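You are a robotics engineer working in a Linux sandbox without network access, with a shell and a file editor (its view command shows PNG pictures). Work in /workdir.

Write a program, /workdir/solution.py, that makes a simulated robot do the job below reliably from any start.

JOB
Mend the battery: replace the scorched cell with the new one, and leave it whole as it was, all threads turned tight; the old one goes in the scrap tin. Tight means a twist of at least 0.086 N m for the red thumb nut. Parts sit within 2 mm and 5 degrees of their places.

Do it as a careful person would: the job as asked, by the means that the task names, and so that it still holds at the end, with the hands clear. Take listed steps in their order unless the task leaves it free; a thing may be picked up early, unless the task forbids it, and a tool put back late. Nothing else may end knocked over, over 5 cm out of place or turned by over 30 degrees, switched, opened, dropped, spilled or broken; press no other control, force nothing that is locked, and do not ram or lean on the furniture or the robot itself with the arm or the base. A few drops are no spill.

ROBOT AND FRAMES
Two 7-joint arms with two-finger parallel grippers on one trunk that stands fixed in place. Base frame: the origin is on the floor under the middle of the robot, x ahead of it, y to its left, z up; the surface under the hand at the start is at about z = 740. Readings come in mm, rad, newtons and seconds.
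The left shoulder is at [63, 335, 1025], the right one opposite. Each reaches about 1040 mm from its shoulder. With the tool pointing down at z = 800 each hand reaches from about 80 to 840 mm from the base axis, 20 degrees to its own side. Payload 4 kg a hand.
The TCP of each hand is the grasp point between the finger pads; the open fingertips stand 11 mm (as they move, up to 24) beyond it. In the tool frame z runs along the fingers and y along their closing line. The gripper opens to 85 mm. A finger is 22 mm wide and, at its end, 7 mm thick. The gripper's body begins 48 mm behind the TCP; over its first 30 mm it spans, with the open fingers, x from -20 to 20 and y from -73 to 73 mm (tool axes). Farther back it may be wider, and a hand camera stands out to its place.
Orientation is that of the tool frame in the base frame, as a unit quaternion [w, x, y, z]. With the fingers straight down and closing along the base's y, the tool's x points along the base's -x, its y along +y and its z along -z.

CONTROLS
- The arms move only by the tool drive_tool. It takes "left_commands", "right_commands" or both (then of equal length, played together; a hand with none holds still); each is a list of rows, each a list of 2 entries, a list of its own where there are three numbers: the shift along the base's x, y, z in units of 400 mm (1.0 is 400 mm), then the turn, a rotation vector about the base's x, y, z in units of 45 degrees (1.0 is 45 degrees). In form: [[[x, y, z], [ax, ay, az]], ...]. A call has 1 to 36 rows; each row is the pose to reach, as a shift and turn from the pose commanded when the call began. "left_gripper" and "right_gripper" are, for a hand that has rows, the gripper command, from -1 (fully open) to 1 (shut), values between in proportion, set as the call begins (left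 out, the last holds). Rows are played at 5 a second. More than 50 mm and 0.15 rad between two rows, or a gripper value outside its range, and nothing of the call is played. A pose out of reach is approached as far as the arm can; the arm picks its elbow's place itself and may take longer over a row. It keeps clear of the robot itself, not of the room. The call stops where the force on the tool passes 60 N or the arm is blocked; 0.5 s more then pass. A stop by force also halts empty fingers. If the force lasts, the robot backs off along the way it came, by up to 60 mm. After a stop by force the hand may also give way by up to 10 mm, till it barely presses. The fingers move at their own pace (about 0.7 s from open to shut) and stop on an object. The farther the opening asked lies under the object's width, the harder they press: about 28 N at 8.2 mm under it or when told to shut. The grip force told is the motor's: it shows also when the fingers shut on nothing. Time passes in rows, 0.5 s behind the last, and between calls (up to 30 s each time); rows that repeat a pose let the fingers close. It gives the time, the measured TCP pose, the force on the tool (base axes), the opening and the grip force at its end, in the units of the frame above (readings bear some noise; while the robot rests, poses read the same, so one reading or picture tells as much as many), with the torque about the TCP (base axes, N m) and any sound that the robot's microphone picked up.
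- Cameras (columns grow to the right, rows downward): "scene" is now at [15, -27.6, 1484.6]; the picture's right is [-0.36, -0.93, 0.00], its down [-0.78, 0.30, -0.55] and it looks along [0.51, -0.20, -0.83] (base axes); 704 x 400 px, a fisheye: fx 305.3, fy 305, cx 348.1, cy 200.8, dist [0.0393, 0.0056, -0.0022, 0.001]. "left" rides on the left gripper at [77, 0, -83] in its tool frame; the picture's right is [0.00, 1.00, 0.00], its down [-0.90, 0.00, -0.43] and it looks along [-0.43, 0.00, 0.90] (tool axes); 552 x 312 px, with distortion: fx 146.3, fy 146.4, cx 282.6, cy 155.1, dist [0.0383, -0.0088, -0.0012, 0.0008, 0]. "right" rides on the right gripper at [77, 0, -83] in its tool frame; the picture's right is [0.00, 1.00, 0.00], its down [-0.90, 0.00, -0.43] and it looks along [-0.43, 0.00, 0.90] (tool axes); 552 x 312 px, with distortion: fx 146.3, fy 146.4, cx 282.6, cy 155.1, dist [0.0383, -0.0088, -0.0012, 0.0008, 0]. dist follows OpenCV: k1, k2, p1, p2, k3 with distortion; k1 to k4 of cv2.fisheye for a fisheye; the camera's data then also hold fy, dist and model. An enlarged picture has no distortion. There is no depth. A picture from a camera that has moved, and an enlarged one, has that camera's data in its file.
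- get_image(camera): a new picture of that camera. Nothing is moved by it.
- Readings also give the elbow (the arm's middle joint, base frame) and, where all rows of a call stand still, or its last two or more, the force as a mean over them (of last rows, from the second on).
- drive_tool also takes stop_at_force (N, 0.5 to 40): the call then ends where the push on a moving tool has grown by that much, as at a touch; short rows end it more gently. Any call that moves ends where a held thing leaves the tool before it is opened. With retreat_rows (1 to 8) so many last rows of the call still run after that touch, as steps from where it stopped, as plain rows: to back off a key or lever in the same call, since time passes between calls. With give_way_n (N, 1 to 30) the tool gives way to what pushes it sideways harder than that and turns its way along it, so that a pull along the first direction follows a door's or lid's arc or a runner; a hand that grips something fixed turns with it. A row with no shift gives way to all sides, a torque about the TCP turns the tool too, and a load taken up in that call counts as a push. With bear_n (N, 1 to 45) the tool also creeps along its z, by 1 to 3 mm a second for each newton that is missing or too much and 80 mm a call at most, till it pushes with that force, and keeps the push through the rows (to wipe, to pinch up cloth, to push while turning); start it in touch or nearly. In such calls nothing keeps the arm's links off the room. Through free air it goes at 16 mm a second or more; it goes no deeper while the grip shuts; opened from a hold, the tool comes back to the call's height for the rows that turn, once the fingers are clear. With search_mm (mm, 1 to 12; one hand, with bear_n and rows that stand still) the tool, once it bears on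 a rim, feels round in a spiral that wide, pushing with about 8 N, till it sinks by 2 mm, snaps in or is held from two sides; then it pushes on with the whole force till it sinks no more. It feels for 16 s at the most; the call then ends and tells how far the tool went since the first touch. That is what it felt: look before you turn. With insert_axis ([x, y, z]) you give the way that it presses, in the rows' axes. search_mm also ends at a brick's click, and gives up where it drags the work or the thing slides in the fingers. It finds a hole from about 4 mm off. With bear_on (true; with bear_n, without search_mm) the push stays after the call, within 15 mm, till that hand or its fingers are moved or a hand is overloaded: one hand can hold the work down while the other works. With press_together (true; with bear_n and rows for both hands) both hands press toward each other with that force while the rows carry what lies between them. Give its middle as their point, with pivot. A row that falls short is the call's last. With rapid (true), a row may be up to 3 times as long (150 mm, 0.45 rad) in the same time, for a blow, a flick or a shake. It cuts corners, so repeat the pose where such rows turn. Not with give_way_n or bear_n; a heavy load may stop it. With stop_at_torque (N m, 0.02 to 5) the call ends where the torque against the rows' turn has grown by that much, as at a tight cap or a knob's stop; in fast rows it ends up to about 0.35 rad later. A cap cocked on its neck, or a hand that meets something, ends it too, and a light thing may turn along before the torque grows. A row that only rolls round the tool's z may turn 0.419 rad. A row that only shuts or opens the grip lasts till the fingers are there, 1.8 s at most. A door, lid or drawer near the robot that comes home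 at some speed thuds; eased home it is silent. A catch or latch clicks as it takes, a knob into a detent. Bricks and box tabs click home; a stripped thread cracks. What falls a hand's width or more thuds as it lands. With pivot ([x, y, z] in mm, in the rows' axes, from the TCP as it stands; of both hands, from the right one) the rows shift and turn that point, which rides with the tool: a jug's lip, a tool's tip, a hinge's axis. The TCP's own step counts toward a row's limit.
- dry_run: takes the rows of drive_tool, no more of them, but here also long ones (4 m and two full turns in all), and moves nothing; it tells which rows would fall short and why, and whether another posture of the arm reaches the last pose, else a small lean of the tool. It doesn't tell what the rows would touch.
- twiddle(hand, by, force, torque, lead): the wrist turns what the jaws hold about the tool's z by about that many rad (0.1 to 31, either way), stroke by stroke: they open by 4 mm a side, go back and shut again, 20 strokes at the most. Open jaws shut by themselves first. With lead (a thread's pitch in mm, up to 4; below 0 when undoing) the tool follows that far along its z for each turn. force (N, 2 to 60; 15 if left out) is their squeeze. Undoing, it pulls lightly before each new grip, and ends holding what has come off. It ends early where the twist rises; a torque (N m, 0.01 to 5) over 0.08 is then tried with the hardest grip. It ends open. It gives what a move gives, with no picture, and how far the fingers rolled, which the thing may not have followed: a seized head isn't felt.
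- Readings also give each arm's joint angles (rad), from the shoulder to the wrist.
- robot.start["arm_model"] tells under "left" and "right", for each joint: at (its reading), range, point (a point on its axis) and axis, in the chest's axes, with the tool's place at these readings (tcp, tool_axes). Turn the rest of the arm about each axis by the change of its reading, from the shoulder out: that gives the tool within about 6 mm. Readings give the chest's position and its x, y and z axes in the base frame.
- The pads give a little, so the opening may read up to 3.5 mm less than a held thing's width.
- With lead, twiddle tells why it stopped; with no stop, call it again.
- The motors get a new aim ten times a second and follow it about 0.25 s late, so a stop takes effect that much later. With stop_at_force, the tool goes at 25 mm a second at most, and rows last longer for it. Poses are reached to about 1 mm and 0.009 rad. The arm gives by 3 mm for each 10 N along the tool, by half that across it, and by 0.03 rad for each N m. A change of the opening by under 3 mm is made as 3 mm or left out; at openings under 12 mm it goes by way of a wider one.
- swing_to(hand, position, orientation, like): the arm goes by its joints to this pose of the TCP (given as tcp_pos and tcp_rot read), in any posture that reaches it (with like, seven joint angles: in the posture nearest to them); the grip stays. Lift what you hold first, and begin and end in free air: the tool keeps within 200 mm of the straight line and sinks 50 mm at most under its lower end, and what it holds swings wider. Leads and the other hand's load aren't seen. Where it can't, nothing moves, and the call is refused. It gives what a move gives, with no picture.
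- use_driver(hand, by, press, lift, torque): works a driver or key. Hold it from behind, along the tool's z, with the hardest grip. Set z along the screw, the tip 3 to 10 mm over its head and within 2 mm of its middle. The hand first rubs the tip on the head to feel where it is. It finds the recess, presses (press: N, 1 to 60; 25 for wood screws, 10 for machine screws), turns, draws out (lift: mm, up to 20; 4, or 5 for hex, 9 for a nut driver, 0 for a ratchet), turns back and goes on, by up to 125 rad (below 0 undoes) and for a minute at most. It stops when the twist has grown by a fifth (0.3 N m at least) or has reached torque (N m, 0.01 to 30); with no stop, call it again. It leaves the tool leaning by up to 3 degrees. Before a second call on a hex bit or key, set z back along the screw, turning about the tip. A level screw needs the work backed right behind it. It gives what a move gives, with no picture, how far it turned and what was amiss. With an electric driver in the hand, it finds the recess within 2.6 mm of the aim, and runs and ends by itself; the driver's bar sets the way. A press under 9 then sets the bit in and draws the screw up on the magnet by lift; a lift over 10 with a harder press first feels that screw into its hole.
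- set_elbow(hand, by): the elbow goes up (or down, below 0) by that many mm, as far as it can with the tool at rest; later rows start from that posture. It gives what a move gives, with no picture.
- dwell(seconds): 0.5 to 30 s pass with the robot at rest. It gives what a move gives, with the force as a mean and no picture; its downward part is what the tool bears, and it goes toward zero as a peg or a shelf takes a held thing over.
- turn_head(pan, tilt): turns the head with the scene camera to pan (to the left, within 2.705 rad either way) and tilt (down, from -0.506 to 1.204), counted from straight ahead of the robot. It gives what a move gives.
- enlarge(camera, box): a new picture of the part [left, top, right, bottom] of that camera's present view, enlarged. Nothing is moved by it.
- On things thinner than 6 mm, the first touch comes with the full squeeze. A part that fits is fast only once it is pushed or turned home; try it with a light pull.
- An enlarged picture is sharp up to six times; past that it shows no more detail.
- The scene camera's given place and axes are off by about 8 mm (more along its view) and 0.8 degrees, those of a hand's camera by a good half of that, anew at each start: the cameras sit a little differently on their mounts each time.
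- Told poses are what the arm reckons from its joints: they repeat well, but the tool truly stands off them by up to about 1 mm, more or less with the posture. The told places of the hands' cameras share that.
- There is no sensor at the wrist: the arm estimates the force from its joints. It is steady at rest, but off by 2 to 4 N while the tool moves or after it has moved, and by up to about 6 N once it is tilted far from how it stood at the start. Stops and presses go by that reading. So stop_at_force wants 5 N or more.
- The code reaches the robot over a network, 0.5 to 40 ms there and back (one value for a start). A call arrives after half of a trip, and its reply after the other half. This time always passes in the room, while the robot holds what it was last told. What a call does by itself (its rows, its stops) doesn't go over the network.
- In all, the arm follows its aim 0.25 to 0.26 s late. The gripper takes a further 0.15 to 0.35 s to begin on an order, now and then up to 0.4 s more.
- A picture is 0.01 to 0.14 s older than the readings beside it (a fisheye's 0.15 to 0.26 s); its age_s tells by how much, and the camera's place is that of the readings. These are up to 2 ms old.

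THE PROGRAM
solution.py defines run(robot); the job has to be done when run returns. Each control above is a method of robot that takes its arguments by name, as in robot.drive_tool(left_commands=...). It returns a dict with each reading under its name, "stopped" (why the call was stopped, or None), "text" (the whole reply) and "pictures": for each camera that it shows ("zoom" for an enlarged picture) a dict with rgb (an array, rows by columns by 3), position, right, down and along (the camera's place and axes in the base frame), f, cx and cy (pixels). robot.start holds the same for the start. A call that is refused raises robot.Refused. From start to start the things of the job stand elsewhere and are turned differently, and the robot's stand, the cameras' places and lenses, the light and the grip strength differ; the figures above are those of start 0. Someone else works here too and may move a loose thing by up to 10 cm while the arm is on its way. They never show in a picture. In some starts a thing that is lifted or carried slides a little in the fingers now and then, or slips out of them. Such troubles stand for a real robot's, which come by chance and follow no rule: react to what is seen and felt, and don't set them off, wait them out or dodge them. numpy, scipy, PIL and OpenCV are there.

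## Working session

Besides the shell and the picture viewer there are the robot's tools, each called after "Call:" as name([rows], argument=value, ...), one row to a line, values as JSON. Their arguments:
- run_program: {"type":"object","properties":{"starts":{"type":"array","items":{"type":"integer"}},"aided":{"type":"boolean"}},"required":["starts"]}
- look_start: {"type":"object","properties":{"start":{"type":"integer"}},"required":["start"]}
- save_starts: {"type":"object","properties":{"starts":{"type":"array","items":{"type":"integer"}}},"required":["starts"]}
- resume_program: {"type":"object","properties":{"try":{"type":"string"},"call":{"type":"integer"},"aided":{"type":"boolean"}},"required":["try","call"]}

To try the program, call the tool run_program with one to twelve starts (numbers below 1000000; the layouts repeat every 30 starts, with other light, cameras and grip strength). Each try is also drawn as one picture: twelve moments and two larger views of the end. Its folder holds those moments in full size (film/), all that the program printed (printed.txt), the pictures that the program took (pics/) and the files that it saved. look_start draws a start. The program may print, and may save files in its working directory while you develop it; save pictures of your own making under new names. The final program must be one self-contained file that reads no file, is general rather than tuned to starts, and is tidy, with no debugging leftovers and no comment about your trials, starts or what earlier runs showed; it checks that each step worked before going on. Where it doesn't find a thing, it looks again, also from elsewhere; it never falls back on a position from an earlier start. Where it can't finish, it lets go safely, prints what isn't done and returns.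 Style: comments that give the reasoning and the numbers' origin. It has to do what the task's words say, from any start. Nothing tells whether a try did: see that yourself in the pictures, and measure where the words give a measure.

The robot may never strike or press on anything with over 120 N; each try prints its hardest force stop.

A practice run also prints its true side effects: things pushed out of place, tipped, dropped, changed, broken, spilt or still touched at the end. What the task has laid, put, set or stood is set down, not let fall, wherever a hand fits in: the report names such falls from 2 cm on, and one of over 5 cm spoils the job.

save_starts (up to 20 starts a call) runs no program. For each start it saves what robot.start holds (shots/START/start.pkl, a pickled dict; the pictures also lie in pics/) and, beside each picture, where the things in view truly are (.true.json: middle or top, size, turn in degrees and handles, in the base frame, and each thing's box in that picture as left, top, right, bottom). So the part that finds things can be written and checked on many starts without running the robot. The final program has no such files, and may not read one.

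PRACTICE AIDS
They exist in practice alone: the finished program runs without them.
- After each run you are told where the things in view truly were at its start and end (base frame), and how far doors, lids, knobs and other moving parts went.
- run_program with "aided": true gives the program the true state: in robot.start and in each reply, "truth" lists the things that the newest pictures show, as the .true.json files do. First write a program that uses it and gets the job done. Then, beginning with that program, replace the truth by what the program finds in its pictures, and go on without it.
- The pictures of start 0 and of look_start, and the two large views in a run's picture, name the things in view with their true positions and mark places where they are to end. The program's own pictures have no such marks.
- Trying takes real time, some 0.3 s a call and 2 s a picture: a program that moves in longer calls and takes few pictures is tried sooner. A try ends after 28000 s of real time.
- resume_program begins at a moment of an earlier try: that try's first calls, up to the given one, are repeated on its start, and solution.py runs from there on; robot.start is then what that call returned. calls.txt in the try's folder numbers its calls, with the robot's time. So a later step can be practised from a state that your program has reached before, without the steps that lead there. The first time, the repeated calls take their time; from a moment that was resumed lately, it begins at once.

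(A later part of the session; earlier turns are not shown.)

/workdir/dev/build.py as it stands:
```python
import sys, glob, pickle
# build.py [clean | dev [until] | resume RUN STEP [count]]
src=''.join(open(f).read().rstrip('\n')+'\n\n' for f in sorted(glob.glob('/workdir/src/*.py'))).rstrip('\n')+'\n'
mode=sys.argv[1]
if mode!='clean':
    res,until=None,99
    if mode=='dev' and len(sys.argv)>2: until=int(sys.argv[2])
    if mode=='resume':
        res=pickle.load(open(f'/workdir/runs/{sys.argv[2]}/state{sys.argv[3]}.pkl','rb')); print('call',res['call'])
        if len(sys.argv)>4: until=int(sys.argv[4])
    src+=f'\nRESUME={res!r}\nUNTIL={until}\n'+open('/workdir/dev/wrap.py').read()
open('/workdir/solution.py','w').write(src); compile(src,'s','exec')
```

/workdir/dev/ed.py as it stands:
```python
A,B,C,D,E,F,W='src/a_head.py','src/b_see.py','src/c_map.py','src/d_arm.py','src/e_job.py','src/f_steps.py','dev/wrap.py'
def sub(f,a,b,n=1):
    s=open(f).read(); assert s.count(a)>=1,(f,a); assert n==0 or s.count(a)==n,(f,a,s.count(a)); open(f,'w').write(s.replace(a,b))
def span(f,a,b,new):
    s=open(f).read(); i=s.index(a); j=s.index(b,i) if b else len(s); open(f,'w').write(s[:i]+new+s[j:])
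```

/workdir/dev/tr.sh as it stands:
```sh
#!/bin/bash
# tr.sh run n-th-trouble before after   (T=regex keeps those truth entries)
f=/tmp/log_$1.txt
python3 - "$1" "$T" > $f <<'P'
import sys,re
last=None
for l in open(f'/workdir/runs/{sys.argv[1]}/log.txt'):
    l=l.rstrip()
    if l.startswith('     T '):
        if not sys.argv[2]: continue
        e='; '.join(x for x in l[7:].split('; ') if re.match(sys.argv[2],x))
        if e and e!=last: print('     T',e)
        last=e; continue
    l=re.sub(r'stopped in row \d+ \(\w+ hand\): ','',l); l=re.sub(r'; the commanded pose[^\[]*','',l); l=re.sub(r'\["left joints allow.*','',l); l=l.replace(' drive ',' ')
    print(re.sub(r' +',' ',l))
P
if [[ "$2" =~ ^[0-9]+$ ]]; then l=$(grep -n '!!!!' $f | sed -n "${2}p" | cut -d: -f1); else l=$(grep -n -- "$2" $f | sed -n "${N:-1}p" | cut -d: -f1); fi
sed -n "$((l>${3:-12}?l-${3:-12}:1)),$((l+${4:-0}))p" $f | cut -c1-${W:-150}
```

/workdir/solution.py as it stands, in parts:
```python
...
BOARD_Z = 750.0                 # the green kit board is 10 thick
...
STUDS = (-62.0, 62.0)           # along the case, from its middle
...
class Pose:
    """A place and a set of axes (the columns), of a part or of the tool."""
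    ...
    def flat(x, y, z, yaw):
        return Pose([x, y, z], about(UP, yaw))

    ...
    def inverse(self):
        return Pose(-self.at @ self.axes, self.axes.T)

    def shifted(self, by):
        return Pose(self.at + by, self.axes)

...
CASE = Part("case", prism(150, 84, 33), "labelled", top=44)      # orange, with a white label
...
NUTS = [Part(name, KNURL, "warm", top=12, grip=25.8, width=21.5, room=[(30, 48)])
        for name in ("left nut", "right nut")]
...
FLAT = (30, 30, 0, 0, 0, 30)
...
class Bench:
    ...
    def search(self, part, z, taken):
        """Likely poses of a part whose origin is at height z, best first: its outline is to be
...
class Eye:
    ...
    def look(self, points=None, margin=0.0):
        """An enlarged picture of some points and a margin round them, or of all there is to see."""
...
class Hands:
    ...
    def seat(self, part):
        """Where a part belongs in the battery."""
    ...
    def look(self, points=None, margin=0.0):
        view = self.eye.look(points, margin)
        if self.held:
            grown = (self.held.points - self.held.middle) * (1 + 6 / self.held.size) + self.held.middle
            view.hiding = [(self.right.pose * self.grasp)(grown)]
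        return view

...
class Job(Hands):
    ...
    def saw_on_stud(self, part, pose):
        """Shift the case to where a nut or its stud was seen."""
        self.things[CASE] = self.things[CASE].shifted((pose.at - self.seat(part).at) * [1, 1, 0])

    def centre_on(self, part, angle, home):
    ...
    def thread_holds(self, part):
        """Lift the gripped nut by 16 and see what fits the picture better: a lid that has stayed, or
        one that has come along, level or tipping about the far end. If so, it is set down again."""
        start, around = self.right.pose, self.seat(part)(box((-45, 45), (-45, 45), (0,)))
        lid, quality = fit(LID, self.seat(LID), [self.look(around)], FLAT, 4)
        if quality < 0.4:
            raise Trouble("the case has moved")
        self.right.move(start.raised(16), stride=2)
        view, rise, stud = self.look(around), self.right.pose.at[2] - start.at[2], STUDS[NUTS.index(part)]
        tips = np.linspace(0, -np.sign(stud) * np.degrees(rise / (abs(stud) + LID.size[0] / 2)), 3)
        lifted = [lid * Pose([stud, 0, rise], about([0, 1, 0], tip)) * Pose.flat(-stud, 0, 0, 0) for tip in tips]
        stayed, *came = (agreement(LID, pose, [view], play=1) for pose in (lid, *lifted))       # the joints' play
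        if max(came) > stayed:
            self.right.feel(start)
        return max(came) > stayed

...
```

```bash
cd /workdir; for s in 25 28 2; do echo == $s; T='lid' dev/tr.sh 029_start$s "fingers' way" 17 0; done
```

```text
== 25
 fit board [430, 432] 425.4 -405.9 750.0 y1.3 t0.0 d [-0.2 -1.1 0. ] q0.65
 433 714s r 399.9 -485.8 855.5 y-155.3 t0.3 w85.2 F [-0.1 -0.7 0.5] j7 57 ey -384
 fit lid [434] 402.3 -489.5 750.0 y25.5 t0.0 d [ 0.6 -4.1 0. ] q0.03
 435 718s r 536.7 -489.8 856.2 y80.0 t0.1 w85.2 F [-1.1 0.8 0.6] j7 -53 ey -299
 fit lid [436] 536.8 -473.4 750.0 y-88.3 t0.0 d [-16.5 -2.1 0. ] q0.32
 437 719s r 465.3 -492.4 856.1 y80.0 t0.0 w85.2 F [0.1 1.1 0.8] j7 -47 ey -299
 fit lid [436, 438] 534.3 -473.8 751.9 y-87.9 t27.6 d [ 0.3 -2.5 1.9] q0.36
 439 721s r 549.7 -473.5 855.5 y92.3 t0.2 w85.2 F [-1. 0.2 0.7] j7 -45 ey -296
 fit lid [440] 532.6 -475.0 752.8 y-86.1 t27.6 d [ 1.2 -2. 0. ] q0.28
 441 722s r 486.7 -477.3 856.7 y92.3 t0.0 w85.2 F [0. 2.3 1.2] j7 -41 ey -300
 fit lid [440, 442] 532.0 -475.2 748.6 y-88.5 t34.4 d [ 0.2 1.4 -4. ] q0.46
 < find 532.0 -475.2 748.6 y-88.5 t34.4
 > pick lid 532.0 -475.2 748.6 y-88.5 t34.4
 443 724s r 550.3 -474.4 855.7 y90.9 t34.3 w27.2 F [ 1.7 -0.4 1.7] j7 -61 ey -332
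 444 727s r 553.1 -475.2 798.4 y91.4 t33.8 w27.5 F [1. 0.2 2.7] j7 -61 ey -329 g9.0 STOP force
 445 728s r 554.3 -474.9 797.5 y91.6 t33.4 w27.5 F [1.5 0.6 6. ] j7 -60 ey -329 g9.0 STOP force
 446 729s r 553.9 -474.8 796.6 y91.5 t33.6 w27.5 F [ 0.8 -0.2 4.2] j7 -61 ey -331 g9.0 STOP force
!!!! TROUBLE 446 pick something is in the fingers' way
== 28
 274 453s r 368.0 -548.6 855.6 y84.2 t0.1 w85.0 F [ 0.1 0.8 -0.8] j7 -61 ey -441
 fit lid [273, 275] 440.6 -559.3 793.0 y-107.3 t11.6 d [-4. 3.4 7. ] q0.18
 > survey
 276 456s r 394.3 -416.2 1020.6 y89.8 t0.5 w85.0 F [-0.4 -0.9 1.1] j7 -77 ey -354
 278 458s r 394.9 -557.4 1019.8 y89.9 t0.3 w85.0 F [0.3 0. 1.6] j7 -56 ey -398
 fit board [277, 279] 435.0 -517.0 750.0 y5.7 t0.0 d [ 0.4 -2.6 0. ] q0.73
 280 461s r 482.5 -565.9 856.3 y95.3 t0.1 w85.0 F [-0.8 1. 1.7] j7 -58 ey -462
 fit lid [281] 481.2 -561.4 750.0 y-86.2 t0.0 d [-4.7 -0.4 0. ] q0.53
 282 462s r 411.8 -570.4 856.0 y95.2 t0.2 w85.0 F [-0.9 0.4 -0.1] j7 -52 ey -459
 fit lid [281, 283] 484.0 -561.4 751.2 y-87.4 t35.7 d [0.2 2.8 1.2] q0.65
 < find 484.0 -561.4 751.2 y-87.4 t35.7
 > pick lid 484.0 -561.4 751.2 y-87.4 t35.7
 284 464s r 465.0 -563.9 856.2 y92.4 t35.4 w26.9 F [-0.2 -0.2 1.1] j7 -15 ey -585
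 285 467s r set_e 465.2 -563.6 855.8 y92.4 t35.5 w26.9 F [-0.5 0.3 1.4] j7 38 ey -498 ['right hand out of reach, approached as far as the arm can: row
     T lid 483 -564 794 y-85 t10
 286 470s r 466.5 -564.0 816.8 y92.6 t36.0 w26.5 F [ 0.4 -1.2 3.2] j7 56 ey -530 g9.0 STOP force
 287 471s r 466.5 -564.2 816.8 y92.7 t36.2 w26.5 F [ 0.5 -0.4 2.7] j7 56 ey -530 g9.0 STOP force
!!!! TROUBLE 287 pick something is in the fingers' way
== 2
 436 720s r 379.7 -440.5 855.3 y79.9 t0.2 w85.2 F [-0.5 -1.7 1.6] j7 -67 ey -343
 fit lid [437] 375.1 -439.5 781.9 y-100.4 t8.6 d [-0. 0.1 -0. ] q0.39
 438 721s r 447.5 -453.6 856.4 y79.4 t0.4 w85.2 F [-0.5 0.7 1.1] j7 -69 ey -345
 fit lid [437, 439] 375.2 -439.7 782.3 y-100.4 t9.3 d [0.2 0. 0.3] q0.38
 > survey
 440 723s r 397.7 -379.5 1020.4 y90.2 t0.3 w85.2 F [ 0.9 -1.8 1.2] j7 -78 ey -328
 442 725s r 396.9 -519.8 1019.6 y90.2 t0.3 w85.2 F [-0.1 1.1 2. ] j7 -53 ey -348
 fit board [441, 443] 437.5 -480.3 750.0 y-0.8 t0.0 d [-1.7 -1.6 0. ] q0.55
 444 728s r 347.7 -435.4 856.6 y74.7 t0.2 w85.2 F [-1.1 2. 1.5] j7 -70 ey -335
 fit lid [445] 347.7 -434.4 750.0 y-99.9 t0.0 d [-1.4 -0.7 0. ] q0.73
 446 729s r 418.0 -448.4 855.4 y75.0 t0.3 w85.2 F [-0.5 0.6 1. ] j7 -70 ey -338
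 fit lid [445, 447] 347.6 -434.2 751.5 y-100.1 t2.3 d [-0.2 -0.1 1.5] q0.61
 < find 347.6 -434.2 751.5 y-100.1 t2.3
 > pick lid 347.6 -434.2 751.5 y-100.1 t2.3
 448 731s r 346.0 -433.8 855.6 y79.6 t2.2 w26.8 F [1.5 1.4 0.9] j7 -65 ey -338
 449 734s r 346.9 -433.9 820.6 y80.1 t2.1 w26.8 F [-1. 0.8 3.2] j7 -59 ey -350 g9.0 STOP force
 450 734s r 346.9 -433.9 820.5 y80.1 t2.1 w26.8 F [-0.9 -0.1 3.8] j7 -59 ey -350 g9.0 STOP force
!!!! TROUBLE 450 pick something is in the fingers' way
```

```bash
cd /workdir; cat > /tmp/e.py <<'EOF'
exec(open('dev/ed.py').read())
sub(F,'''        """Shift the case to where a nut or its stud was seen."""
        self.things[CASE] = self.things[CASE].shifted((pose.at - self.seat(part).at) * [1, 1, 0])
''','''        """Move the case to where a nut or its stud was seen. Dragged by one end, it turns about the other."""
        case, stud = self.things[CASE], STUDS[NUTS.index(part)]
        turn = np.degrees(case.inverse()(pose.at)[1] / (2 * stud))
        self.things[CASE] = Pose.flat(*pose.at[:2], BOARD_Z, case.yaw + turn) * Pose.flat(-stud, 0, 0, 0)
''')
sub(F,'''[self.look(around)], FLAT, 4)''','''[self.look(around)], FLAT, 6)''')
EOF
python3 /tmp/e.py; python3 dev/build.py dev; tail -3 solution.py | cut -c1-100
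python3 - <<'EOF'
import glob,re
import numpy as np
for f in sorted(glob.glob('/workdir/runs/02[2-9]*/log.txt')):
    c=[]
    for l in open(f):
        if l.startswith('     T '):
            m=re.search(r'case (-?\d+) (-?\d+) (\d+) y(-?\d+)',l)
            if m: c.append([float(x) for x in m.groups()])
    if len(c)>50:
        c=np.array(c); d=np.linalg.norm(c[:,:2]-c[0,:2],axis=1); y=np.abs((c[:,3]-c[0,3]+180)%360-180)
        print(f.split('/')[-2], 'max %.0f end %.0f  yaw max %.0f end %.0f'%(d.max(),d[-1],y.max(),y[-1]), end=' | ')
EOF
```

```text
    def run(robot):
        k = int(abs(robot.start['right_tcp_pos'][0]) * 10 + abs(robot.start['right_tcp_pos'][1]) * 1
        print('plan', k, plans[k]); force_slips(*plans[k]); run1(robot)
022_start0 max 18 end 17  yaw max 6 end 4 | 022_start1 max 6 end 3  yaw max 4 end 4 | 022_start10 max 7 end 7  yaw max 1 end 0 | 022_start12 max 6 end 5  yaw max 5 end 5 | 022_start13 max 6 end 3  yaw max 3 end 2 | 022_start14 max 5 end 2  yaw max 1 end 0 | 022_start23 max 5 end 5  yaw max 3 end 1 | 022_start3 max 8 end 8  yaw max 1 end 0 | 022_start32 max 15 end 13  yaw max 3 end 2 | 022_start9 max 12 end 12  yaw max 3 end 1 | 024_start10 max 9 end 9  yaw max 5 end 5 | 025_start10 max 1 end 1  yaw max 0 end 0 | 026_start0 max 17 end 17  yaw max 3 end 1 | 026_start12 max 20 end 20  yaw max 4 end 1 | 026_start15 max 9 end 8  yaw max 2 end 0 | 026_start16 max 14 end 13  yaw max 6 end 6 | 026_start17 max 253 end 140  yaw max 39 end 3 | 026_start19 max 7 end 4  yaw max 8 end 7 | 026_start20 max 16 end 15  yaw max 7 end 6 | 026_start21 max 19 end 19  yaw max 3 end 2 | 026_start33 max 15 end 15  yaw max 6 end 2 | 026_start43 max 11 end 11  yaw max 2 end 2 | 026_start44 max 12 end 12  yaw max 2 end 0 | 026_start53 max 18 end 18  yaw max 8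 end 8 | 027_start24 max 79 end 79  yaw max 112 end 112 | 027_start25 max 77 end 70  yaw max 120 end 120 | 027_start28 max 94 end 79  yaw max 104 end 103 | 027_start29 max 89 end 89  yaw max 141 end 141 | 028_start24 max 13 end 13  yaw max 4 end 3 | 028_start25 max 108 end 108  yaw max 141 end 141 | 028_start28 max 90 end 90  yaw max 104 end 104 | 028_start29 max 7 end 7  yaw max 1 end 0 | 029_start11 max 11 end 11  yaw max 4 end 3 | 029_start18 max 4 end 4  yaw max 3 end 3 | 029_start2 max 4 end 2  yaw max 2 end 2 | 029_start25 max 7 end 7  yaw max 2 end 1 | 029_start28 max 9 end 9  yaw max 2 end 2 | 029_start4 max 13 end 13  yaw max 1 end 1 | 029_start5 max 9 end 9  yaw max 1 end 0 | 029_start6 max 14 end 14  yaw max 6 end 2 | 029_start7 max 14 end 14  yaw max 4 end 3 | 029_start8 max 18 end 18  yaw max 3 end 1 | 
```

Call:
run_program(starts=[83,77,62,64,65,71,78,85,88,82,86,87], aided=true)

```text
start 83: the program ran to its end; ended at 1151 s after 554 calls; force stops 0; side effects: none; picture: runs/030_start83/film.png
truly, at the start (base frame, mm): battery case middle [410.0, -428.0, 772.0], turned -141.0 degrees; battery case lid middle [410.0, -428.0, 797.0], turned -141.0 degrees; cell middle [361.0, -565.0, 759.0], turned -43.0 degrees; red thumb nut middle [459.0, -389.0, 793.0], turned -141.0 degrees; red thumb nut middle [362.0, -467.0, 793.0], turned -141.0 degrees; scrap tin top [439.0, -625.0, 754.0], turned -111.0 degrees; mailer front wall middle [337.0, 0.0, 741.0], turned to 0.0 degrees (shut 90.0, open 0.0); mailer middle [425.0, 0.0, 741.0], turned -90.0 degrees; mailer right front ear middle [338.0, -110.0, 741.0], turned to -0.0 degrees (shut 90.0, open 0.0); mailer right outer wall middle [425.0, -120.0, 741.0], turned to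 -0.0 degrees (shut 90.0, open 0.0); mailer right wall top middle [425.0, -155.0, 741.0], turned to 0.0 degrees (shut 90.0, open 0.0); mailer back wall middle [513.0, 0.0, 741.0], turned to -0.0 degrees (shut 90.0, open 0.0); mailer left front ear middle [338.0, 110.0, 741.0], turned to -0.0 degrees (shut 90.0, open 0.0); mailer left outer wall middle [425.0, 120.0, 741.0], turned to -0.0 degrees (shut 90.0, open 0.0); mailer right back ear middle [512.0, -110.0, 741.0], turned to 0.0 degrees (shut 90.0, open 0.0); label middle [525.0, -240.0, 816.0], turned -90.0 degrees
truly, at the end (base frame, mm): battery case middle [425.0, -425.0, 772.0], turned -144.0 degrees; battery case lid middle [426.0, -425.0, 797.0], turned -144.0 degrees; cell middle [425.0, -425.0, 765.0], turned -144.0 degrees; red thumb nut middle [475.0, -388.0, 793.0], turned -167.0 degrees; red thumb nut middle [375.0, -461.0, 793.0], turned 169.0 degrees; scorched cell middle [436.0, -626.0, 763.0], turned 158.0 degrees; scrap tin top [438.0, -625.0, 754.0], turned -111.0 degrees; green kit board middle [443.0, -509.0, 748.0], turned -96.0 degrees; scrap tin middle [438.0, -625.0, 761.0], turned -111.0 degrees; mailer left front ear middle [338.0, 110.0, 741.0], turned to -0.0 degrees (shut 90.0, open 0.0); mailer left outer wall middle [425.0, 120.0, 741.0], turned to -0.0 degrees (shut 90.0, open 0.0); mailer left wall top middle [425.0, 155.0, 741.0], turned to 0.0 degrees (shut 90.0, open 0.0); mailer left inner wall middle [425.0, 189.0, 741.0], turned to 0.0 degrees (shut 90.0, open 0.0); mailer front wall middle [337.0, 0.0, 741.0], turned to 0.0 degrees (shut 90.0, open 0.0); mailer middle [425.0, 0.0, 741.0], turned -90.0 degrees; label middle [525.0, -240.0, 816.0], turned -90.0 degrees
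truly, parts that move: mailer front wall turns from 90 (shut) to 0 (open) degrees: 0 at the start, 0 to 0 on the way, 0 at the end; mailer right front ear turns from 90 (shut) to 0 (open) degrees: -0 at the start, -0 to -0 on the way, -0 at the end; mailer right outer wall turns from 90 (shut) to 0 (open) degrees: -0 at the start, -0 to -0 on the way, -0 at the end; mailer right wall top turns from 90 (shut) to 0 (open) degrees: 0 at the start, 0 to 0 on the way, 0 at the end; mailer back wall turns from 90 (shut) to 0 (open) degrees: -0 at the start, -0 to -0 on the way, -0 at the end; mailer left front ear turns from 90 (shut) to 0 (open) degrees: -0 at the start, -0 to -0 on the way, -0 at the end; mailer left outer wall turns from 90 (shut) to 0 (open) degrees: -0 at the start, -0 to -0 on the way, -0 at the end; mailer right back ear turns from 90 (shut) to 0 (open) degrees: 0 at the start, 0 to 0 on the way, 0 at the end
The battery is mended.

start 77: the program ran to its end; ended at 1125 s after 543 calls; force stops 0; side effects: none; picture: runs/030_start77/film.png
truly, at the start (base frame, mm): battery case middle [495.0, -547.0, 772.0], turned -81.0 degrees; battery case lid middle [495.0, -547.0, 797.0], turned -81.0 degrees; cell middle [600.0, -540.0, 759.0], turned 2.0 degrees; red thumb nut middle [485.0, -486.0, 793.0], turned -81.0 degrees; red thumb nut middle [504.0, -608.0, 793.0], turned -81.0 degrees; scrap tin top [482.0, -364.0, 754.0], turned 32.0 degrees; label middle [575.0, -240.0, 816.0], turned -90.0 degrees; mailer right back ear middle [562.0, -110.0, 741.0], turned to 0.0 degrees (shut 90.0, open 0.0); mailer back wall middle [563.0, 0.0, 741.0], turned to -0.0 degrees (shut 90.0, open 0.0); mailer right outer wall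 middle [475.0, -120.0, 741.0], turned to -0.0 degrees (shut 90.0, open 0.0); mailer middle [475.0, 0.0, 741.0], turned -90.0 degrees; mailer right wall top middle [475.0, -155.0, 741.0], turned to 0.0 degrees (shut 90.0, open 0.0); mailer right lid wing middle [650.0, -100.0, 741.0], turned to 0.0 degrees (shut 90.0, open 0.0); mailer lid middle [649.0, 0.0, 741.0], turned to -0.0 degrees (shut 90.0, open 0.0); label feeder middle [636.0, -240.0, 777.0], turned -90.0 degrees; mailer right inner wall middle [475.0, -189.0, 741.0], turned to 0.0 degrees (shut 90.0, open 0.0)
truly, at the end (base frame, mm): battery case middle [490.0, -544.0, 772.0], turned -91.0 degrees; battery case lid middle [490.0, -544.0, 797.0], turned -91.0 degrees; cell middle [490.0, -544.0, 765.0], turned -91.0 degrees; red thumb nut middle [491.0, -482.0, 793.0], turned 155.0 degrees; red thumb nut middle [489.0, -606.0, 793.0], turned 146.0 degrees; scorched cell middle [481.0, -363.0, 763.0], turned -58.0 degrees; scrap tin top [482.0, -364.0, 754.0], turned 32.0 degrees; green kit board middle [549.0, -500.0, 748.0], turned -89.0 degrees; scrap tin middle [482.0, -364.0, 761.0], turned 32.0 degrees; mailer left front ear middle [388.0, 110.0, 741.0], turned to -0.0 degrees (shut 90.0, open 0.0); label middle [575.0, -240.0, 816.0], turned -90.0 degrees; mailer front wall middle [387.0, 0.0, 741.0], turned to 0.0 degrees (shut 90.0, open 0.0); mailer left outer wall middle [475.0, 120.0, 741.0], turned to -0.0 degrees (shut 90.0, open 0.0); mailer left wall top middle [475.0, 155.0, 741.0], turned to 0.0 degrees (shut 90.0, open 0.0); battery leaflet middle [837.0, -453.0, 873.0], turned -92.0 degrees; mailer left inner wall middle [475.0, 189.0, 741.0], turned to 0.0 degrees (shut 90.0,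 open 0.0)
truly, parts that move: mailer right back ear turns from 90 (shut) to 0 (open) degrees: 0 at the start, 0 to 0 on the way, 0 at the end; mailer back wall turns from 90 (shut) to 0 (open) degrees: -0 at the start, -0 to -0 on the way, -0 at the end; mailer right outer wall turns from 90 (shut) to 0 (open) degrees: -0 at the start, -0 to -0 on the way, -0 at the end; mailer right wall top turns from 90 (shut) to 0 (open) degrees: 0 at the start, 0 to 0 on the way, 0 at the end; mailer right lid wing turns from 90 (shut) to 0 (open) degrees: 0 at the start, 0 to 0 on the way, 0 at the end; mailer lid turns from 90 (shut) to 0 (open) degrees: -0 at the start, -0 to -0 on the way, -0 at the end; mailer right inner wall turns from 90 (shut) to 0 (open) degrees: 0 at the start, 0 to 0 on the way, 0 at the end; mailer left front ear turns from 90 (shut) to 0 (open) degrees: -0 at the start, -0 to -0 on the way, -0 at the end
The battery is mended.

start 62: the program ran to its end; ended at 1195 s after 581 calls; force stops 0; side effects: none; picture: runs/030_start62/film.png
truly, at the start (base frame, mm): battery case middle [418.0, -406.0, 772.0], turned -102.0 degrees; battery case lid middle [418.0, -406.0, 797.0], turned -102.0 degrees; cell middle [573.0, -406.0, 759.0], turned -19.0 degrees; red thumb nut middle [431.0, -345.0, 793.0], turned -102.0 degrees; red thumb nut middle [405.0, -466.0, 793.0], turned -102.0 degrees; scrap tin top [411.0, -618.0, 754.0], turned -74.0 degrees; scrap tin middle [411.0, -618.0, 761.0], turned -74.0 degrees; green kit board middle [439.0, -479.0, 748.0], turned -91.0 degrees; label middle [475.0, -190.0, 816.0], turned -90.0 degrees; mailer right lid wing middle [550.0, -50.0, 741.0], turned to 0.0 degrees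 (shut 90.0, open 0.0); label feeder middle [536.0, -190.0, 777.0], turned -90.0 degrees; mailer right back ear middle [462.0, -60.0, 741.0], turned to 0.0 degrees (shut 90.0, open 0.0); mailer lid middle [549.0, 50.0, 741.0], turned to -0.0 degrees (shut 90.0, open 0.0); mailer back wall middle [463.0, 50.0, 741.0], turned to -0.0 degrees (shut 90.0, open 0.0); mailer tuck flap middle [632.0, 50.0, 741.0], turned to -0.0 degrees (shut 90.0, open 0.0); mailer leaflet middle [786.0, 50.0, 873.0], turned -90.0 degrees
truly, at the end (base frame, mm): battery case middle [411.0, -422.0, 772.0], turned -103.0 degrees; battery case lid middle [411.0, -423.0, 797.0], turned -103.0 degrees; cell middle [411.0, -423.0, 765.0], turned -103.0 degrees; red thumb nut middle [425.0, -362.0, 793.0], turned -162.0 degrees; red thumb nut middle [397.0, -483.0, 793.0], turned 158.0 degrees; scorched cell middle [413.0, -619.0, 763.0], turned 16.0 degrees; scrap tin top [412.0, -619.0, 754.0], turned -74.0 degrees; green kit board middle [439.0, -479.0, 748.0], turned -91.0 degrees; scrap tin middle [412.0, -619.0, 761.0], turned -74.0 degrees; mailer middle [375.0, 50.0, 741.0], turned -90.0 degrees; mailer left outer wall middle [375.0, 170.0, 741.0], turned to -0.0 degrees (shut 90.0, open 0.0); mailer back wall middle [463.0, 50.0, 741.0], turned to -0.0 degrees (shut 90.0, open 0.0); mailer front wall middle [287.0, 50.0, 741.0], turned to 0.0 degrees (shut 90.0, open 0.0); mailer left wall top middle [375.0, 205.0, 741.0], turned to 0.0 degrees (shut 90.0, open 0.0); mailer left back ear middle [462.0, 160.0, 741.0], turned to 0.0 degrees (shut 90.0, open 0.0); mailer left front ear middle [288.0, 160.0, 741.0], turned to -0.0 degrees (shut 90.0, open 0.0)
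truly, parts that move: mailer right lid wing turns from 90 (shut) to 0 (open) degrees: 0 at the start, 0 to 0 on the way, 0 at the end; mailer right back ear turns from 90 (shut) to 0 (open) degrees: 0 at the start, 0 to 0 on the way, 0 at the end; mailer lid turns from 90 (shut) to 0 (open) degrees: -0 at the start, -0 to -0 on the way, -0 at the end; mailer back wall turns from 90 (shut) to 0 (open) degrees: -0 at the start, -0 to -0 on the way, -0 at the end; mailer tuck flap turns from 90 (shut) to 0 (open) degrees: -0 at the start, -0 to -0 on the way, -0 at the end; mailer left outer wall turns from 90 (shut) to 0 (open) degrees: -0 at the start, -0 to -0 on the way, -0 at the end; mailer front wall turns from 90 (shut) to 0 (open) degrees: 0 at the start, 0 to 0 on the way, 0 at the end; mailer left wall top turns from 90 (shut) to 0 (open) degrees: 0 at the start, 0 to 0 on the way, 0 at the end
The battery is mended.

start 64: the program ran to its end; ended at 1311 s after 676 calls; force stops 0; side effects: none; picture: runs/030_start64/film.png
truly, at the start (base frame, mm): battery case middle [403.0, -557.0, 772.0], turned -94.0 degrees; battery case lid middle [403.0, -557.0, 797.0], turned -94.0 degrees; cell middle [403.0, -423.0, 759.0], turned -161.0 degrees; red thumb nut middle [408.0, -496.0, 793.0], turned -94.0 degrees; red thumb nut middle [399.0, -619.0, 793.0], turned -94.0 degrees; scrap tin top [559.0, -525.0, 754.0], turned -156.0 degrees; mailer right front ear middle [338.0, -60.0, 741.0], turned to -0.0 degrees (shut 90.0, open 0.0); mailer front wall middle [337.0, 50.0, 741.0], turned to 0.0 degrees (shut 90.0, open 0.0); mailer right outer wall middle [425.0, -70.0, 741.0], turned to -0.0 degrees (shut 90.0, open 0.0);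 mailer middle [425.0, 50.0, 741.0], turned -90.0 degrees; mailer right wall top middle [425.0, -105.0, 741.0], turned to 0.0 degrees (shut 90.0, open 0.0); label middle [525.0, -190.0, 816.0], turned -90.0 degrees; mailer right inner wall middle [425.0, -139.0, 741.0], turned to 0.0 degrees (shut 90.0, open 0.0); mailer right back ear middle [512.0, -60.0, 741.0], turned to 0.0 degrees (shut 90.0, open 0.0); mailer back wall middle [513.0, 50.0, 741.0], turned to -0.0 degrees (shut 90.0, open 0.0); mailer left front ear middle [338.0, 160.0, 741.0], turned to -0.0 degrees (shut 90.0, open 0.0)
truly, at the end (base frame, mm): battery case middle [385.0, -563.0, 772.0], turned -86.0 degrees; battery case lid middle [385.0, -563.0, 797.0], turned -86.0 degrees; cell middle [385.0, -563.0, 765.0], turned -86.0 degrees; red thumb nut middle [381.0, -501.0, 793.0], turned -175.0 degrees; red thumb nut middle [389.0, -625.0, 793.0], turned -72.0 degrees; scorched cell middle [561.0, -526.0, 763.0], turned -67.0 degrees; scrap tin top [559.0, -525.0, 754.0], turned -156.0 degrees; green kit board middle [438.0, -475.0, 748.0], turned -92.0 degrees; scrap tin middle [559.0, -525.0, 761.0], turned -156.0 degrees; mailer front wall middle [337.0, 50.0, 741.0], turned to 0.0 degrees (shut 90.0, open 0.0); mailer middle [425.0, 50.0, 741.0], turned -90.0 degrees; mailer left front ear middle [338.0, 160.0, 741.0], turned to -0.0 degrees (shut 90.0, open 0.0); mailer left outer wall middle [425.0, 170.0, 741.0], turned to -0.0 degrees (shut 90.0, open 0.0); mailer left wall top middle [425.0, 205.0, 741.0], turned to 0.0 degrees (shut 90.0, open 0.0); mailer back wall middle [513.0, 50.0, 741.0], turned to -0.0 degrees (shut 90.0, open 0.0); mailer left inner wall middle [425.0,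 239.0, 741.0], turned to 0.0 degrees (shut 90.0, open 0.0)
truly, parts that move: mailer right front ear turns from 90 (shut) to 0 (open) degrees: -0 at the start, -0 to -0 on the way, -0 at the end; mailer front wall turns from 90 (shut) to 0 (open) degrees: 0 at the start, 0 to 0 on the way, 0 at the end; mailer right outer wall turns from 90 (shut) to 0 (open) degrees: -0 at the start, -0 to -0 on the way, -0 at the end; mailer right wall top turns from 90 (shut) to 0 (open) degrees: 0 at the start, 0 to 0 on the way, 0 at the end; mailer right inner wall turns from 90 (shut) to 0 (open) degrees: 0 at the start, 0 to 0 on the way, 0 at the end; mailer right back ear turns from 90 (shut) to 0 (open) degrees: 0 at the start, 0 to 0 on the way, 0 at the end; mailer back wall turns from 90 (shut) to 0 (open) degrees: -0 at the start, -0 to -0 on the way, -0 at the end; mailer left front ear turns from 90 (shut) to 0 (open) degrees: -0 at the start, -0 to -0 on the way, -0 at the end
put on the lid: it slipped out of the fingers
The battery is mended.

start 65: the program ran to its end; ended at 1161 s after 575 calls; force stops 0; side effects: none; picture: runs/030_start65/film.png
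truly, at the start (base frame, mm): battery case middle [369.0, -444.0, 772.0], turned -78.0 degrees; battery case lid middle [369.0, -444.0, 797.0], turned -78.0 degrees; cell middle [556.0, -338.0, 759.0], turned -88.0 degrees; red thumb nut middle [356.0, -384.0, 793.0], turned -78.0 degrees; red thumb nut middle [381.0, -505.0, 793.0], turned -78.0 degrees; scrap tin top [425.0, -608.0, 754.0], turned -83.0 degrees; label middle [475.0, -190.0, 816.0], turned -90.0 degrees; label feeder middle [536.0, -190.0, 777.0], turned -90.0 degrees; mailer right lid wing middle [550.0, -50.0, 741.0], turned to 0.0 degrees (shut 90.0, open 0.0); mailer right back ear middle [462.0, -60.0, 741.0], turned to 0.0 degrees (shut 90.0, open 0.0); mailer lid middle [549.0, 50.0, 741.0], turned to -0.0 degrees (shut 90.0, open 0.0); mailer back wall middle [463.0, 50.0, 741.0], turned to -0.0 degrees (shut 90.0, open 0.0); green kit board middle [423.0, -470.0, 748.0], turned -94.0 degrees; mailer right outer wall middle [375.0, -70.0, 741.0], turned to -0.0 degrees (shut 90.0, open 0.0); mailer right wall top middle [375.0, -105.0, 741.0], turned to 0.0 degrees (shut 90.0, open 0.0); mailer tuck flap middle [632.0, 50.0, 741.0], turned to -0.0 degrees (shut 90.0, open 0.0)
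truly, at the end (base frame, mm): battery case middle [377.0, -445.0, 772.0], turned -80.0 degrees; battery case lid middle [377.0, -446.0, 797.0], turned -80.0 degrees; cell middle [377.0, -445.0, 765.0], turned -80.0 degrees; red thumb nut middle [365.0, -384.0, 793.0], turned -168.0 degrees; red thumb nut middle [388.0, -506.0, 793.0], turned 131.0 degrees; scorched cell middle [419.0, -610.0, 763.0], turned 7.0 degrees; scrap tin top [421.0, -609.0, 754.0], turned -84.0 degrees; green kit board middle [423.0, -471.0, 748.0], turned -94.0 degrees; scrap tin middle [421.0, -609.0, 761.0], turned -84.0 degrees; mailer middle [375.0, 50.0, 741.0], turned -90.0 degrees; mailer left outer wall middle [375.0, 170.0, 741.0], turned to -0.0 degrees (shut 90.0, open 0.0); mailer back wall middle [463.0, 50.0, 741.0], turned to -0.0 degrees (shut 90.0, open 0.0); mailer front wall middle [287.0, 50.0, 741.0], turned to 0.0 degrees (shut 90.0, open 0.0); mailer left wall top middle [375.0, 205.0, 741.0], turned to 0.0 degrees (shut 90.0, open 0.0); mailer left back ear middle [462.0, 160.0, 741.0], turned to 0.0 degrees (shut 90.0, open 0.0); mailer left front ear middle [288.0, 160.0, 741.0], turned to -0.0 degrees (shut 90.0, open 0.0)
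truly, parts that move: mailer right lid wing turns from 90 (shut) to 0 (open) degrees: 0 at the start, 0 to 0 on the way, 0 at the end; mailer right back ear turns from 90 (shut) to 0 (open) degrees: 0 at the start, 0 to 0 on the way, 0 at the end; mailer lid turns from 90 (shut) to 0 (open) degrees: -0 at the start, -0 to -0 on the way, -0 at the end; mailer back wall turns from 90 (shut) to 0 (open) degrees: -0 at the start, -0 to -0 on the way, -0 at the end; mailer right outer wall turns from 90 (shut) to 0 (open) degrees: -0 at the start, -0 to -0 on the way, -0 at the end; mailer right wall top turns from 90 (shut) to 0 (open) degrees: 0 at the start, 0 to 0 on the way, 0 at the end; mailer tuck flap turns from 90 (shut) to 0 (open) degrees: -0 at the start, -0 to -0 on the way, -0 at the end; mailer left outer wall turns from 90 (shut) to 0 (open) degrees: -0 at the start, -0 to -0 on the way, -0 at the end
The battery is mended.

start 71: the program ran to its end; ended at 1242 s after 782 calls; force stops 0; side effects: pack lid is still touched; pack case nut is still touched; picture: runs/030_start71/film.png
truly, at the start (base frame, mm): battery case middle [435.0, -574.0, 772.0], turned -79.0 degrees; battery case lid middle [435.0, -574.0, 797.0], turned -79.0 degrees; cell middle [462.0, -439.0, 759.0], turned 126.0 degrees; red thumb nut middle [423.0, -513.0, 793.0], turned -79.0 degrees; red thumb nut middle [446.0, -635.0, 793.0], turned -79.0 degrees; scrap tin top [561.0, -603.0, 754.0], turned -174.0 degrees; label middle [525.0, -240.0, 816.0], turned -90.0 degrees; mailer right back ear middle [512.0, -110.0, 741.0], turned to 0.0 degrees (shut 90.0, open 0.0); mailer right lid wing middle [600.0, -100.0, 741.0], turned to 0.0 degrees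 (shut 90.0, open 0.0); label feeder middle [586.0, -240.0, 777.0], turned -90.0 degrees; mailer back wall middle [513.0, 0.0, 741.0], turned to -0.0 degrees (shut 90.0, open 0.0); mailer lid middle [599.0, 0.0, 741.0], turned to -0.0 degrees (shut 90.0, open 0.0); mailer right outer wall middle [425.0, -120.0, 741.0], turned to -0.0 degrees (shut 90.0, open 0.0); mailer right wall top middle [425.0, -155.0, 741.0], turned to 0.0 degrees (shut 90.0, open 0.0); mailer middle [425.0, 0.0, 741.0], turned -90.0 degrees; mailer right inner wall middle [425.0, -189.0, 741.0], turned to 0.0 degrees (shut 90.0, open 0.0)
truly, at the end (base frame, mm): battery case middle [515.0, -598.0, 858.0], turned -77.0 degrees; battery case lid middle [516.0, -573.0, 859.0], turned -72.0 degrees; cell middle [515.0, -605.0, 857.0], turned -86.0 degrees; red thumb nut middle [514.0, -572.0, 798.0], turned 178.0 degrees; red thumb nut middle [516.0, -577.0, 922.0], turned -10.0 degrees; scorched cell middle [585.0, -678.0, 763.0], turned -89.0 degrees; scrap tin top [584.0, -669.0, 754.0], turned -179.0 degrees; green kit board middle [476.0, -524.0, 748.0], turned -96.0 degrees; scrap tin middle [584.0, -669.0, 761.0], turned -179.0 degrees; battery leaflet middle [780.0, -444.0, 873.0], turned -92.0 degrees; mailer left front ear middle [340.0, 118.0, 742.0], turned to 0.0 degrees (shut 90.0, open 0.0); mailer left outer wall middle [427.0, 127.0, 742.0], turned to -0.0 degrees (shut 90.0, open 0.0); mailer left wall top middle [427.0, 161.0, 742.0], turned to 0.0 degrees (shut 90.0, open 0.0); mailer front wall middle [337.0, 8.0, 742.0], turned to 0.0 degrees (shut 90.0, open 0.0); mailer middle [425.0, 7.0, 742.0], turned -91.0 degrees; mailer left inner wall middle [428.0, 196.0, 742.0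], turned to 0.0 degrees (shut 90.0, open 0.0)
truly, parts that move: mailer right back ear turns from 90 (shut) to 0 (open) degrees: 0 at the start, 0 to 0 on the way, 0 at the end; mailer right lid wing turns from 90 (shut) to 0 (open) degrees: 0 at the start, 0 to 0 on the way, 0 at the end; mailer back wall turns from 90 (shut) to 0 (open) degrees: -0 at the start, -0 to -0 on the way, -0 at the end; mailer lid turns from 90 (shut) to 0 (open) degrees: -0 at the start, -0 to -0 on the way, -0 at the end; mailer right outer wall turns from 90 (shut) to 0 (open) degrees: -0 at the start, -0 to -0 on the way, 0 at the end; mailer right wall top turns from 90 (shut) to 0 (open) degrees: 0 at the start, 0 to 0 on the way, -0 at the end; mailer right inner wall turns from 90 (shut) to 0 (open) degrees: 0 at the start, 0 to 0 on the way, -0 at the end; mailer left front ear turns from 90 (shut) to 0 (open) degrees: -0 at the start, -0 to -0 on the way, 0 at the end
screw on the right nut: the case has moved
screw on the right nut: it slipped out of the fingers
screw on the right nut: the right nut is no longer where it was seen
screw on the right nut: it slipped out of the fingers
screw on the right nut: the right hand did not arrive: it is held up or out of reach
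let go: it slipped out of the fingers
let go: it slipped out of the fingers
let go: the right hand did not arrive: it is held up or out of reach
let go: the right hand did not arrive: it is held up or out of reach
let go: the right hand did not arrive: it is held up or out of reach
Not done: screw on the right nut; take the hands clear

start 78: the program ran to its end; ended at 1128 s after 555 calls; force stops 0; side effects: none; picture: runs/030_start78/film.png
truly, at the start (base frame, mm): battery case middle [454.0, -508.0, 772.0], turned -79.0 degrees; battery case lid middle [454.0, -508.0, 797.0], turned -79.0 degrees; cell middle [654.0, -397.0, 754.0], turned 141.0 degrees; red thumb nut middle [443.0, -447.0, 793.0], turned -79.0 degrees; red thumb nut middle [466.0, -569.0, 793.0], turned -79.0 degrees; scrap tin top [575.0, -586.0, 754.0], turned -93.0 degrees; label middle [525.0, -190.0, 816.0], turned -90.0 degrees; scrap tin middle [575.0, -586.0, 761.0], turned -93.0 degrees; green kit board middle [479.0, -482.0, 748.0], turned -93.0 degrees; mailer right outer wall middle [425.0, -70.0, 741.0], turned to -0.0 degrees (shut 90.0, open 0.0); mailer right wall top middle [425.0, -105.0, 741.0], turned to 0.0 degrees (shut 90.0, open 0.0); mailer right back ear middle [512.0, -60.0, 741.0], turned to 0.0 degrees (shut 90.0, open 0.0); mailer right inner wall middle [425.0, -139.0, 741.0], turned to 0.0 degrees (shut 90.0, open 0.0); label feeder middle [586.0, -190.0, 777.0], turned -90.0 degrees; mailer right front ear middle [338.0, -60.0, 741.0], turned to -0.0 degrees (shut 90.0, open 0.0); microcontroller middle [425.0, -212.0, 748.0], turned -4.0 degrees
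truly, at the end (base frame, mm): battery case middle [454.0, -492.0, 772.0], turned -81.0 degrees; battery case lid middle [454.0, -492.0, 797.0], turned -82.0 degrees; cell middle [454.0, -492.0, 765.0], turned -81.0 degrees; red thumb nut middle [445.0, -431.0, 793.0], turned -173.0 degrees; red thumb nut middle [463.0, -553.0, 793.0], turned 179.0 degrees; scorched cell middle [574.0, -586.0, 763.0], turned 175.0 degrees; scrap tin top [574.0, -586.0, 754.0], turned -93.0 degrees; green kit board middle [479.0, -482.0, 748.0], turned -93.0 degrees; scrap tin middle [574.0, -586.0, 761.0], turned -93.0 degrees; mailer front wall middle [337.0, 50.0, 741.0], turned to 0.0 degrees (shut 90.0, open 0.0); mailer middle [425.0, 50.0, 741.0], turned -90.0 degrees; mailer left front ear middle [338.0, 160.0, 741.0], turned to -0.0 degrees (shut 90.0, open 0.0); mailer left outer wall middle [425.0, 170.0, 741.0], turned to -0.0 degrees (shut 90.0, open 0.0); mailer left wall top middle [425.0, 205.0, 741.0], turned to 0.0 degrees (shut 90.0, open 0.0); mailer back wall middle [513.0, 50.0, 741.0], turned to -0.0 degrees (shut 90.0, open 0.0); mailer left inner wall middle [425.0, 239.0, 741.0], turned to 0.0 degrees (shut 90.0, open 0.0)
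truly, parts that move: mailer right outer wall turns from 90 (shut) to 0 (open) degrees: -0 at the start, -0 to -0 on the way, -0 at the end; mailer right wall top turns from 90 (shut) to 0 (open) degrees: 0 at the start, 0 to 0 on the way, 0 at the end; mailer right back ear turns from 90 (shut) to 0 (open) degrees: 0 at the start, 0 to 0 on the way, 0 at the end; mailer right inner wall turns from 90 (shut) to 0 (open) degrees: 0 at the start, 0 to 0 on the way, 0 at the end; mailer right front ear turns from 90 (shut) to 0 (open) degrees: -0 at the start, -0 to -0 on the way, -0 at the end; mailer front wall turns from 90 (shut) to 0 (open) degrees: 0 at the start, 0 to 0 on the way, 0 at the end; mailer left front ear turns from 90 (shut) to 0 (open) degrees: -0 at the start, -0 to -0 on the way, -0 at the end; mailer left outer wall turns from 90 (shut) to 0 (open) degrees: -0 at the start, -0 to -0 on the way, -0 at the end
put on the clamp bar: something is in the fingers' way
The battery is mended.

start 85: the program ran to its end; ended at 1176 s after 588 calls; force stops 0; side effects: none; picture: runs/030_start85/film.png
truly, at the start (base frame, mm): battery case middle [400.0, -446.0, 772.0], turned -64.0 degrees; battery case lid middle [400.0, -446.0, 797.0], turned -64.0 degrees; cell middle [566.0, -313.0, 759.0], turned 6.0 degrees; red thumb nut middle [373.0, -390.0, 793.0], turned -64.0 degrees; red thumb nut middle [427.0, -502.0, 793.0], turned -64.0 degrees; scrap tin top [527.0, -504.0, 754.0], turned -89.0 degrees; label middle [475.0, -140.0, 816.0], turned -90.0 degrees; scrap tin middle [527.0, -504.0, 761.0], turned -89.0 degrees; label feeder middle [536.0, -140.0, 777.0], turned -90.0 degrees; green kit board middle [425.0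, -405.0, 748.0], turned -89.0 degrees; battery leaflet middle [702.0, -438.0, 873.0], turned -92.0 degrees; mailer right back ear middle [462.0, -10.0, 741.0], turned to 0.0 degrees (shut 90.0, open 0.0); mailer right wall top middle [375.0, -55.0, 741.0], turned to 0.0 degrees (shut 90.0, open 0.0); mailer right inner wall middle [375.0, -89.0, 741.0], turned to 0.0 degrees (shut 90.0, open 0.0); mailer right outer wall middle [375.0, -20.0, 741.0], turned to -0.0 degrees (shut 90.0, open 0.0); microcontroller middle [375.0, -162.0, 748.0], turned -4.0 degrees
truly, at the end (base frame, mm): battery case middle [388.0, -444.0, 772.0], turned -65.0 degrees; battery case lid middle [388.0, -443.0, 797.0], turned -65.0 degrees; cell middle [388.0, -444.0, 765.0], turned -65.0 degrees; red thumb nut middle [362.0, -387.0, 793.0], turned 166.0 degrees; red thumb nut middle [414.0, -500.0, 793.0], turned -91.0 degrees; scorched cell middle [524.0, -504.0, 763.0], turned -179.0 degrees; scrap tin top [524.0, -503.0, 754.0], turned -88.0 degrees; green kit board middle [425.0, -405.0, 748.0], turned -89.0 degrees; scrap tin middle [524.0, -503.0, 761.0], turned -88.0 degrees; mailer middle [375.0, 100.0, 741.0], turned -90.0 degrees; mailer front wall middle [287.0, 100.0, 741.0], turned to 0.0 degrees (shut 90.0, open 0.0); mailer back wall middle [463.0, 100.0, 741.0], turned to -0.0 degrees (shut 90.0, open 0.0); label middle [475.0, -140.0, 816.0], turned -90.0 degrees; mailer right outer wall middle [375.0, -20.0, 741.0], turned to -0.0 degrees (shut 90.0, open 0.0); mailer left outer wall middle [375.0, 220.0, 741.0], turned to -0.0 degrees (shut 90.0, open 0.0); mailer right back ear middle [462.0, -10.0, 741.0], turned to 0.0 degrees (shut 90.0, open 0.0)
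truly, parts that move: mailer right back ear turns from 90 (shut) to 0 (open) degrees: 0 at the start, 0 to 0 on the way, 0 at the end; mailer right wall top turns from 90 (shut) to 0 (open) degrees: 0 at the start, 0 to 0 on the way, 0 at the end; mailer right inner wall turns from 90 (shut) to 0 (open) degrees: 0 at the start, 0 to 0 on the way, 0 at the end; mailer right outer wall turns from 90 (shut) to 0 (open) degrees: -0 at the start, -0 to -0 on the way, -0 at the end; mailer front wall turns from 90 (shut) to 0 (open) degrees: 0 at the start, 0 to 0 on the way, 0 at the end; mailer back wall turns from 90 (shut) to 0 (open) degrees: -0 at the start, -0 to -0 on the way, -0 at the end; mailer left outer wall turns from 90 (shut) to 0 (open) degrees: -0 at the start, -0 to -0 on the way, -0 at the end; mailer left front ear turns from 90 (shut) to 0 (open) degrees: -0 at the start, -0 to -0 on the way, -0 at the end
screw on the right nut: the right nut is no longer where it was seen
screw on the right nut: something is in the fingers' way
The battery is mended.

start 88: the program ran to its end; ended at 1118 s after 549 calls; force stops 0; side effects: none; picture: runs/030_start88/film.png
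truly, at the start (base frame, mm): battery case middle [425.0, -537.0, 772.0], turned -98.0 degrees; battery case lid middle [425.0, -537.0, 797.0], turned -98.0 degrees; cell middle [376.0, -396.0, 759.0], turned -51.0 degrees; red thumb nut middle [433.0, -475.0, 793.0], turned -98.0 degrees; red thumb nut middle [417.0, -598.0, 793.0], turned -98.0 degrees; scrap tin top [537.0, -481.0, 754.0], turned 100.0 degrees; mailer middle [375.0, 0.0, 741.0], turned -90.0 degrees; mailer right outer wall middle [375.0, -120.0, 741.0], turned to -0.0 degrees (shut 90.0, open 0.0); label middle [475.0, -240.0, 816.0], turned -90.0 degrees; mailer front wall middle [287.0, 0.0, 741.0], turned to 0.0 degrees (shut 90.0, open 0.0); mailer back wall middle [463.0, 0.0, 741.0], turned to -0.0 degrees (shut 90.0, open 0.0); mailer right front ear middle [288.0, -110.0, 741.0], turned to -0.0 degrees (shut 90.0, open 0.0); mailer right wall top middle [375.0, -155.0, 741.0], turned to 0.0 degrees (shut 90.0, open 0.0); mailer right back ear middle [462.0, -110.0, 741.0], turned to 0.0 degrees (shut 90.0, open 0.0); mailer right inner wall middle [375.0, -189.0, 741.0], turned to 0.0 degrees (shut 90.0, open 0.0); mailer left outer wall middle [375.0, 120.0, 741.0], turned to -0.0 degrees (shut 90.0, open 0.0)
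truly, at the end (base frame, mm): battery case middle [408.0, -523.0, 772.0], turned -97.0 degrees; battery case lid middle [407.0, -523.0, 797.0], turned -96.0 degrees; cell middle [408.0, -523.0, 765.0], turned -97.0 degrees; red thumb nut middle [415.0, -461.0, 793.0], turned 178.0 degrees; red thumb nut middle [400.0, -584.0, 793.0], turned -35.0 degrees; scorched cell middle [536.0, -481.0, 763.0], turned -168.0 degrees; scrap tin top [536.0, -481.0, 754.0], turned 101.0 degrees; green kit board middle [435.0, -514.0, 748.0], turned -84.0 degrees; scrap tin middle [536.0, -481.0, 761.0], turned 101.0 degrees; mailer left outer wall middle [375.0, 120.0, 741.0], turned to -0.0 degrees (shut 90.0, open 0.0); mailer left wall top middle [375.0, 155.0, 741.0], turned to 0.0 degrees (shut 90.0, open 0.0); mailer left back ear middle [462.0, 110.0, 741.0], turned to 0.0 degrees (shut 90.0, open 0.0); mailer left front ear middle [288.0, 110.0, 741.0], turned to -0.0 degrees (shut 90.0, open 0.0); mailer left inner wall middle [375.0, 189.0, 741.0], turned to 0.0 degrees (shut 90.0, open 0.0); mailer middle [375.0, 0.0, 741.0], turned -90.0 degrees; label middle [475.0, -240.0, 816.0], turned -90.0 degrees
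truly, parts that move: mailer right outer wall turns from 90 (shut) to 0 (open) degrees: -0 at the start, -0 to -0 on the way, -0 at the end; mailer front wall turns from 90 (shut) to 0 (open) degrees: 0 at the start, 0 to 0 on the way, 0 at the end; mailer back wall turns from 90 (shut) to 0 (open) degrees: -0 at the start, -0 to -0 on the way, -0 at the end; mailer right front ear turns from 90 (shut) to 0 (open) degrees: -0 at the start, -0 to -0 on the way, -0 at the end; mailer right wall top turns from 90 (shut) to 0 (open) degrees: 0 at the start, 0 to 0 on the way, 0 at the end; mailer right back ear turns from 90 (shut) to 0 (open) degrees: 0 at the start, 0 to 0 on the way, 0 at the end; mailer right inner wall turns from 90 (shut) to 0 (open) degrees: 0 at the start, 0 to 0 on the way, 0 at the end; mailer left outer wall turns from 90 (shut) to 0 (open) degrees: -0 at the start, -0 to -0 on the way, -0 at the end
The battery is mended.

start 82: the program ran to its end; ended at 1144 s after 556 calls; force stops 0; side effects: none; picture: runs/030_start82/film.png
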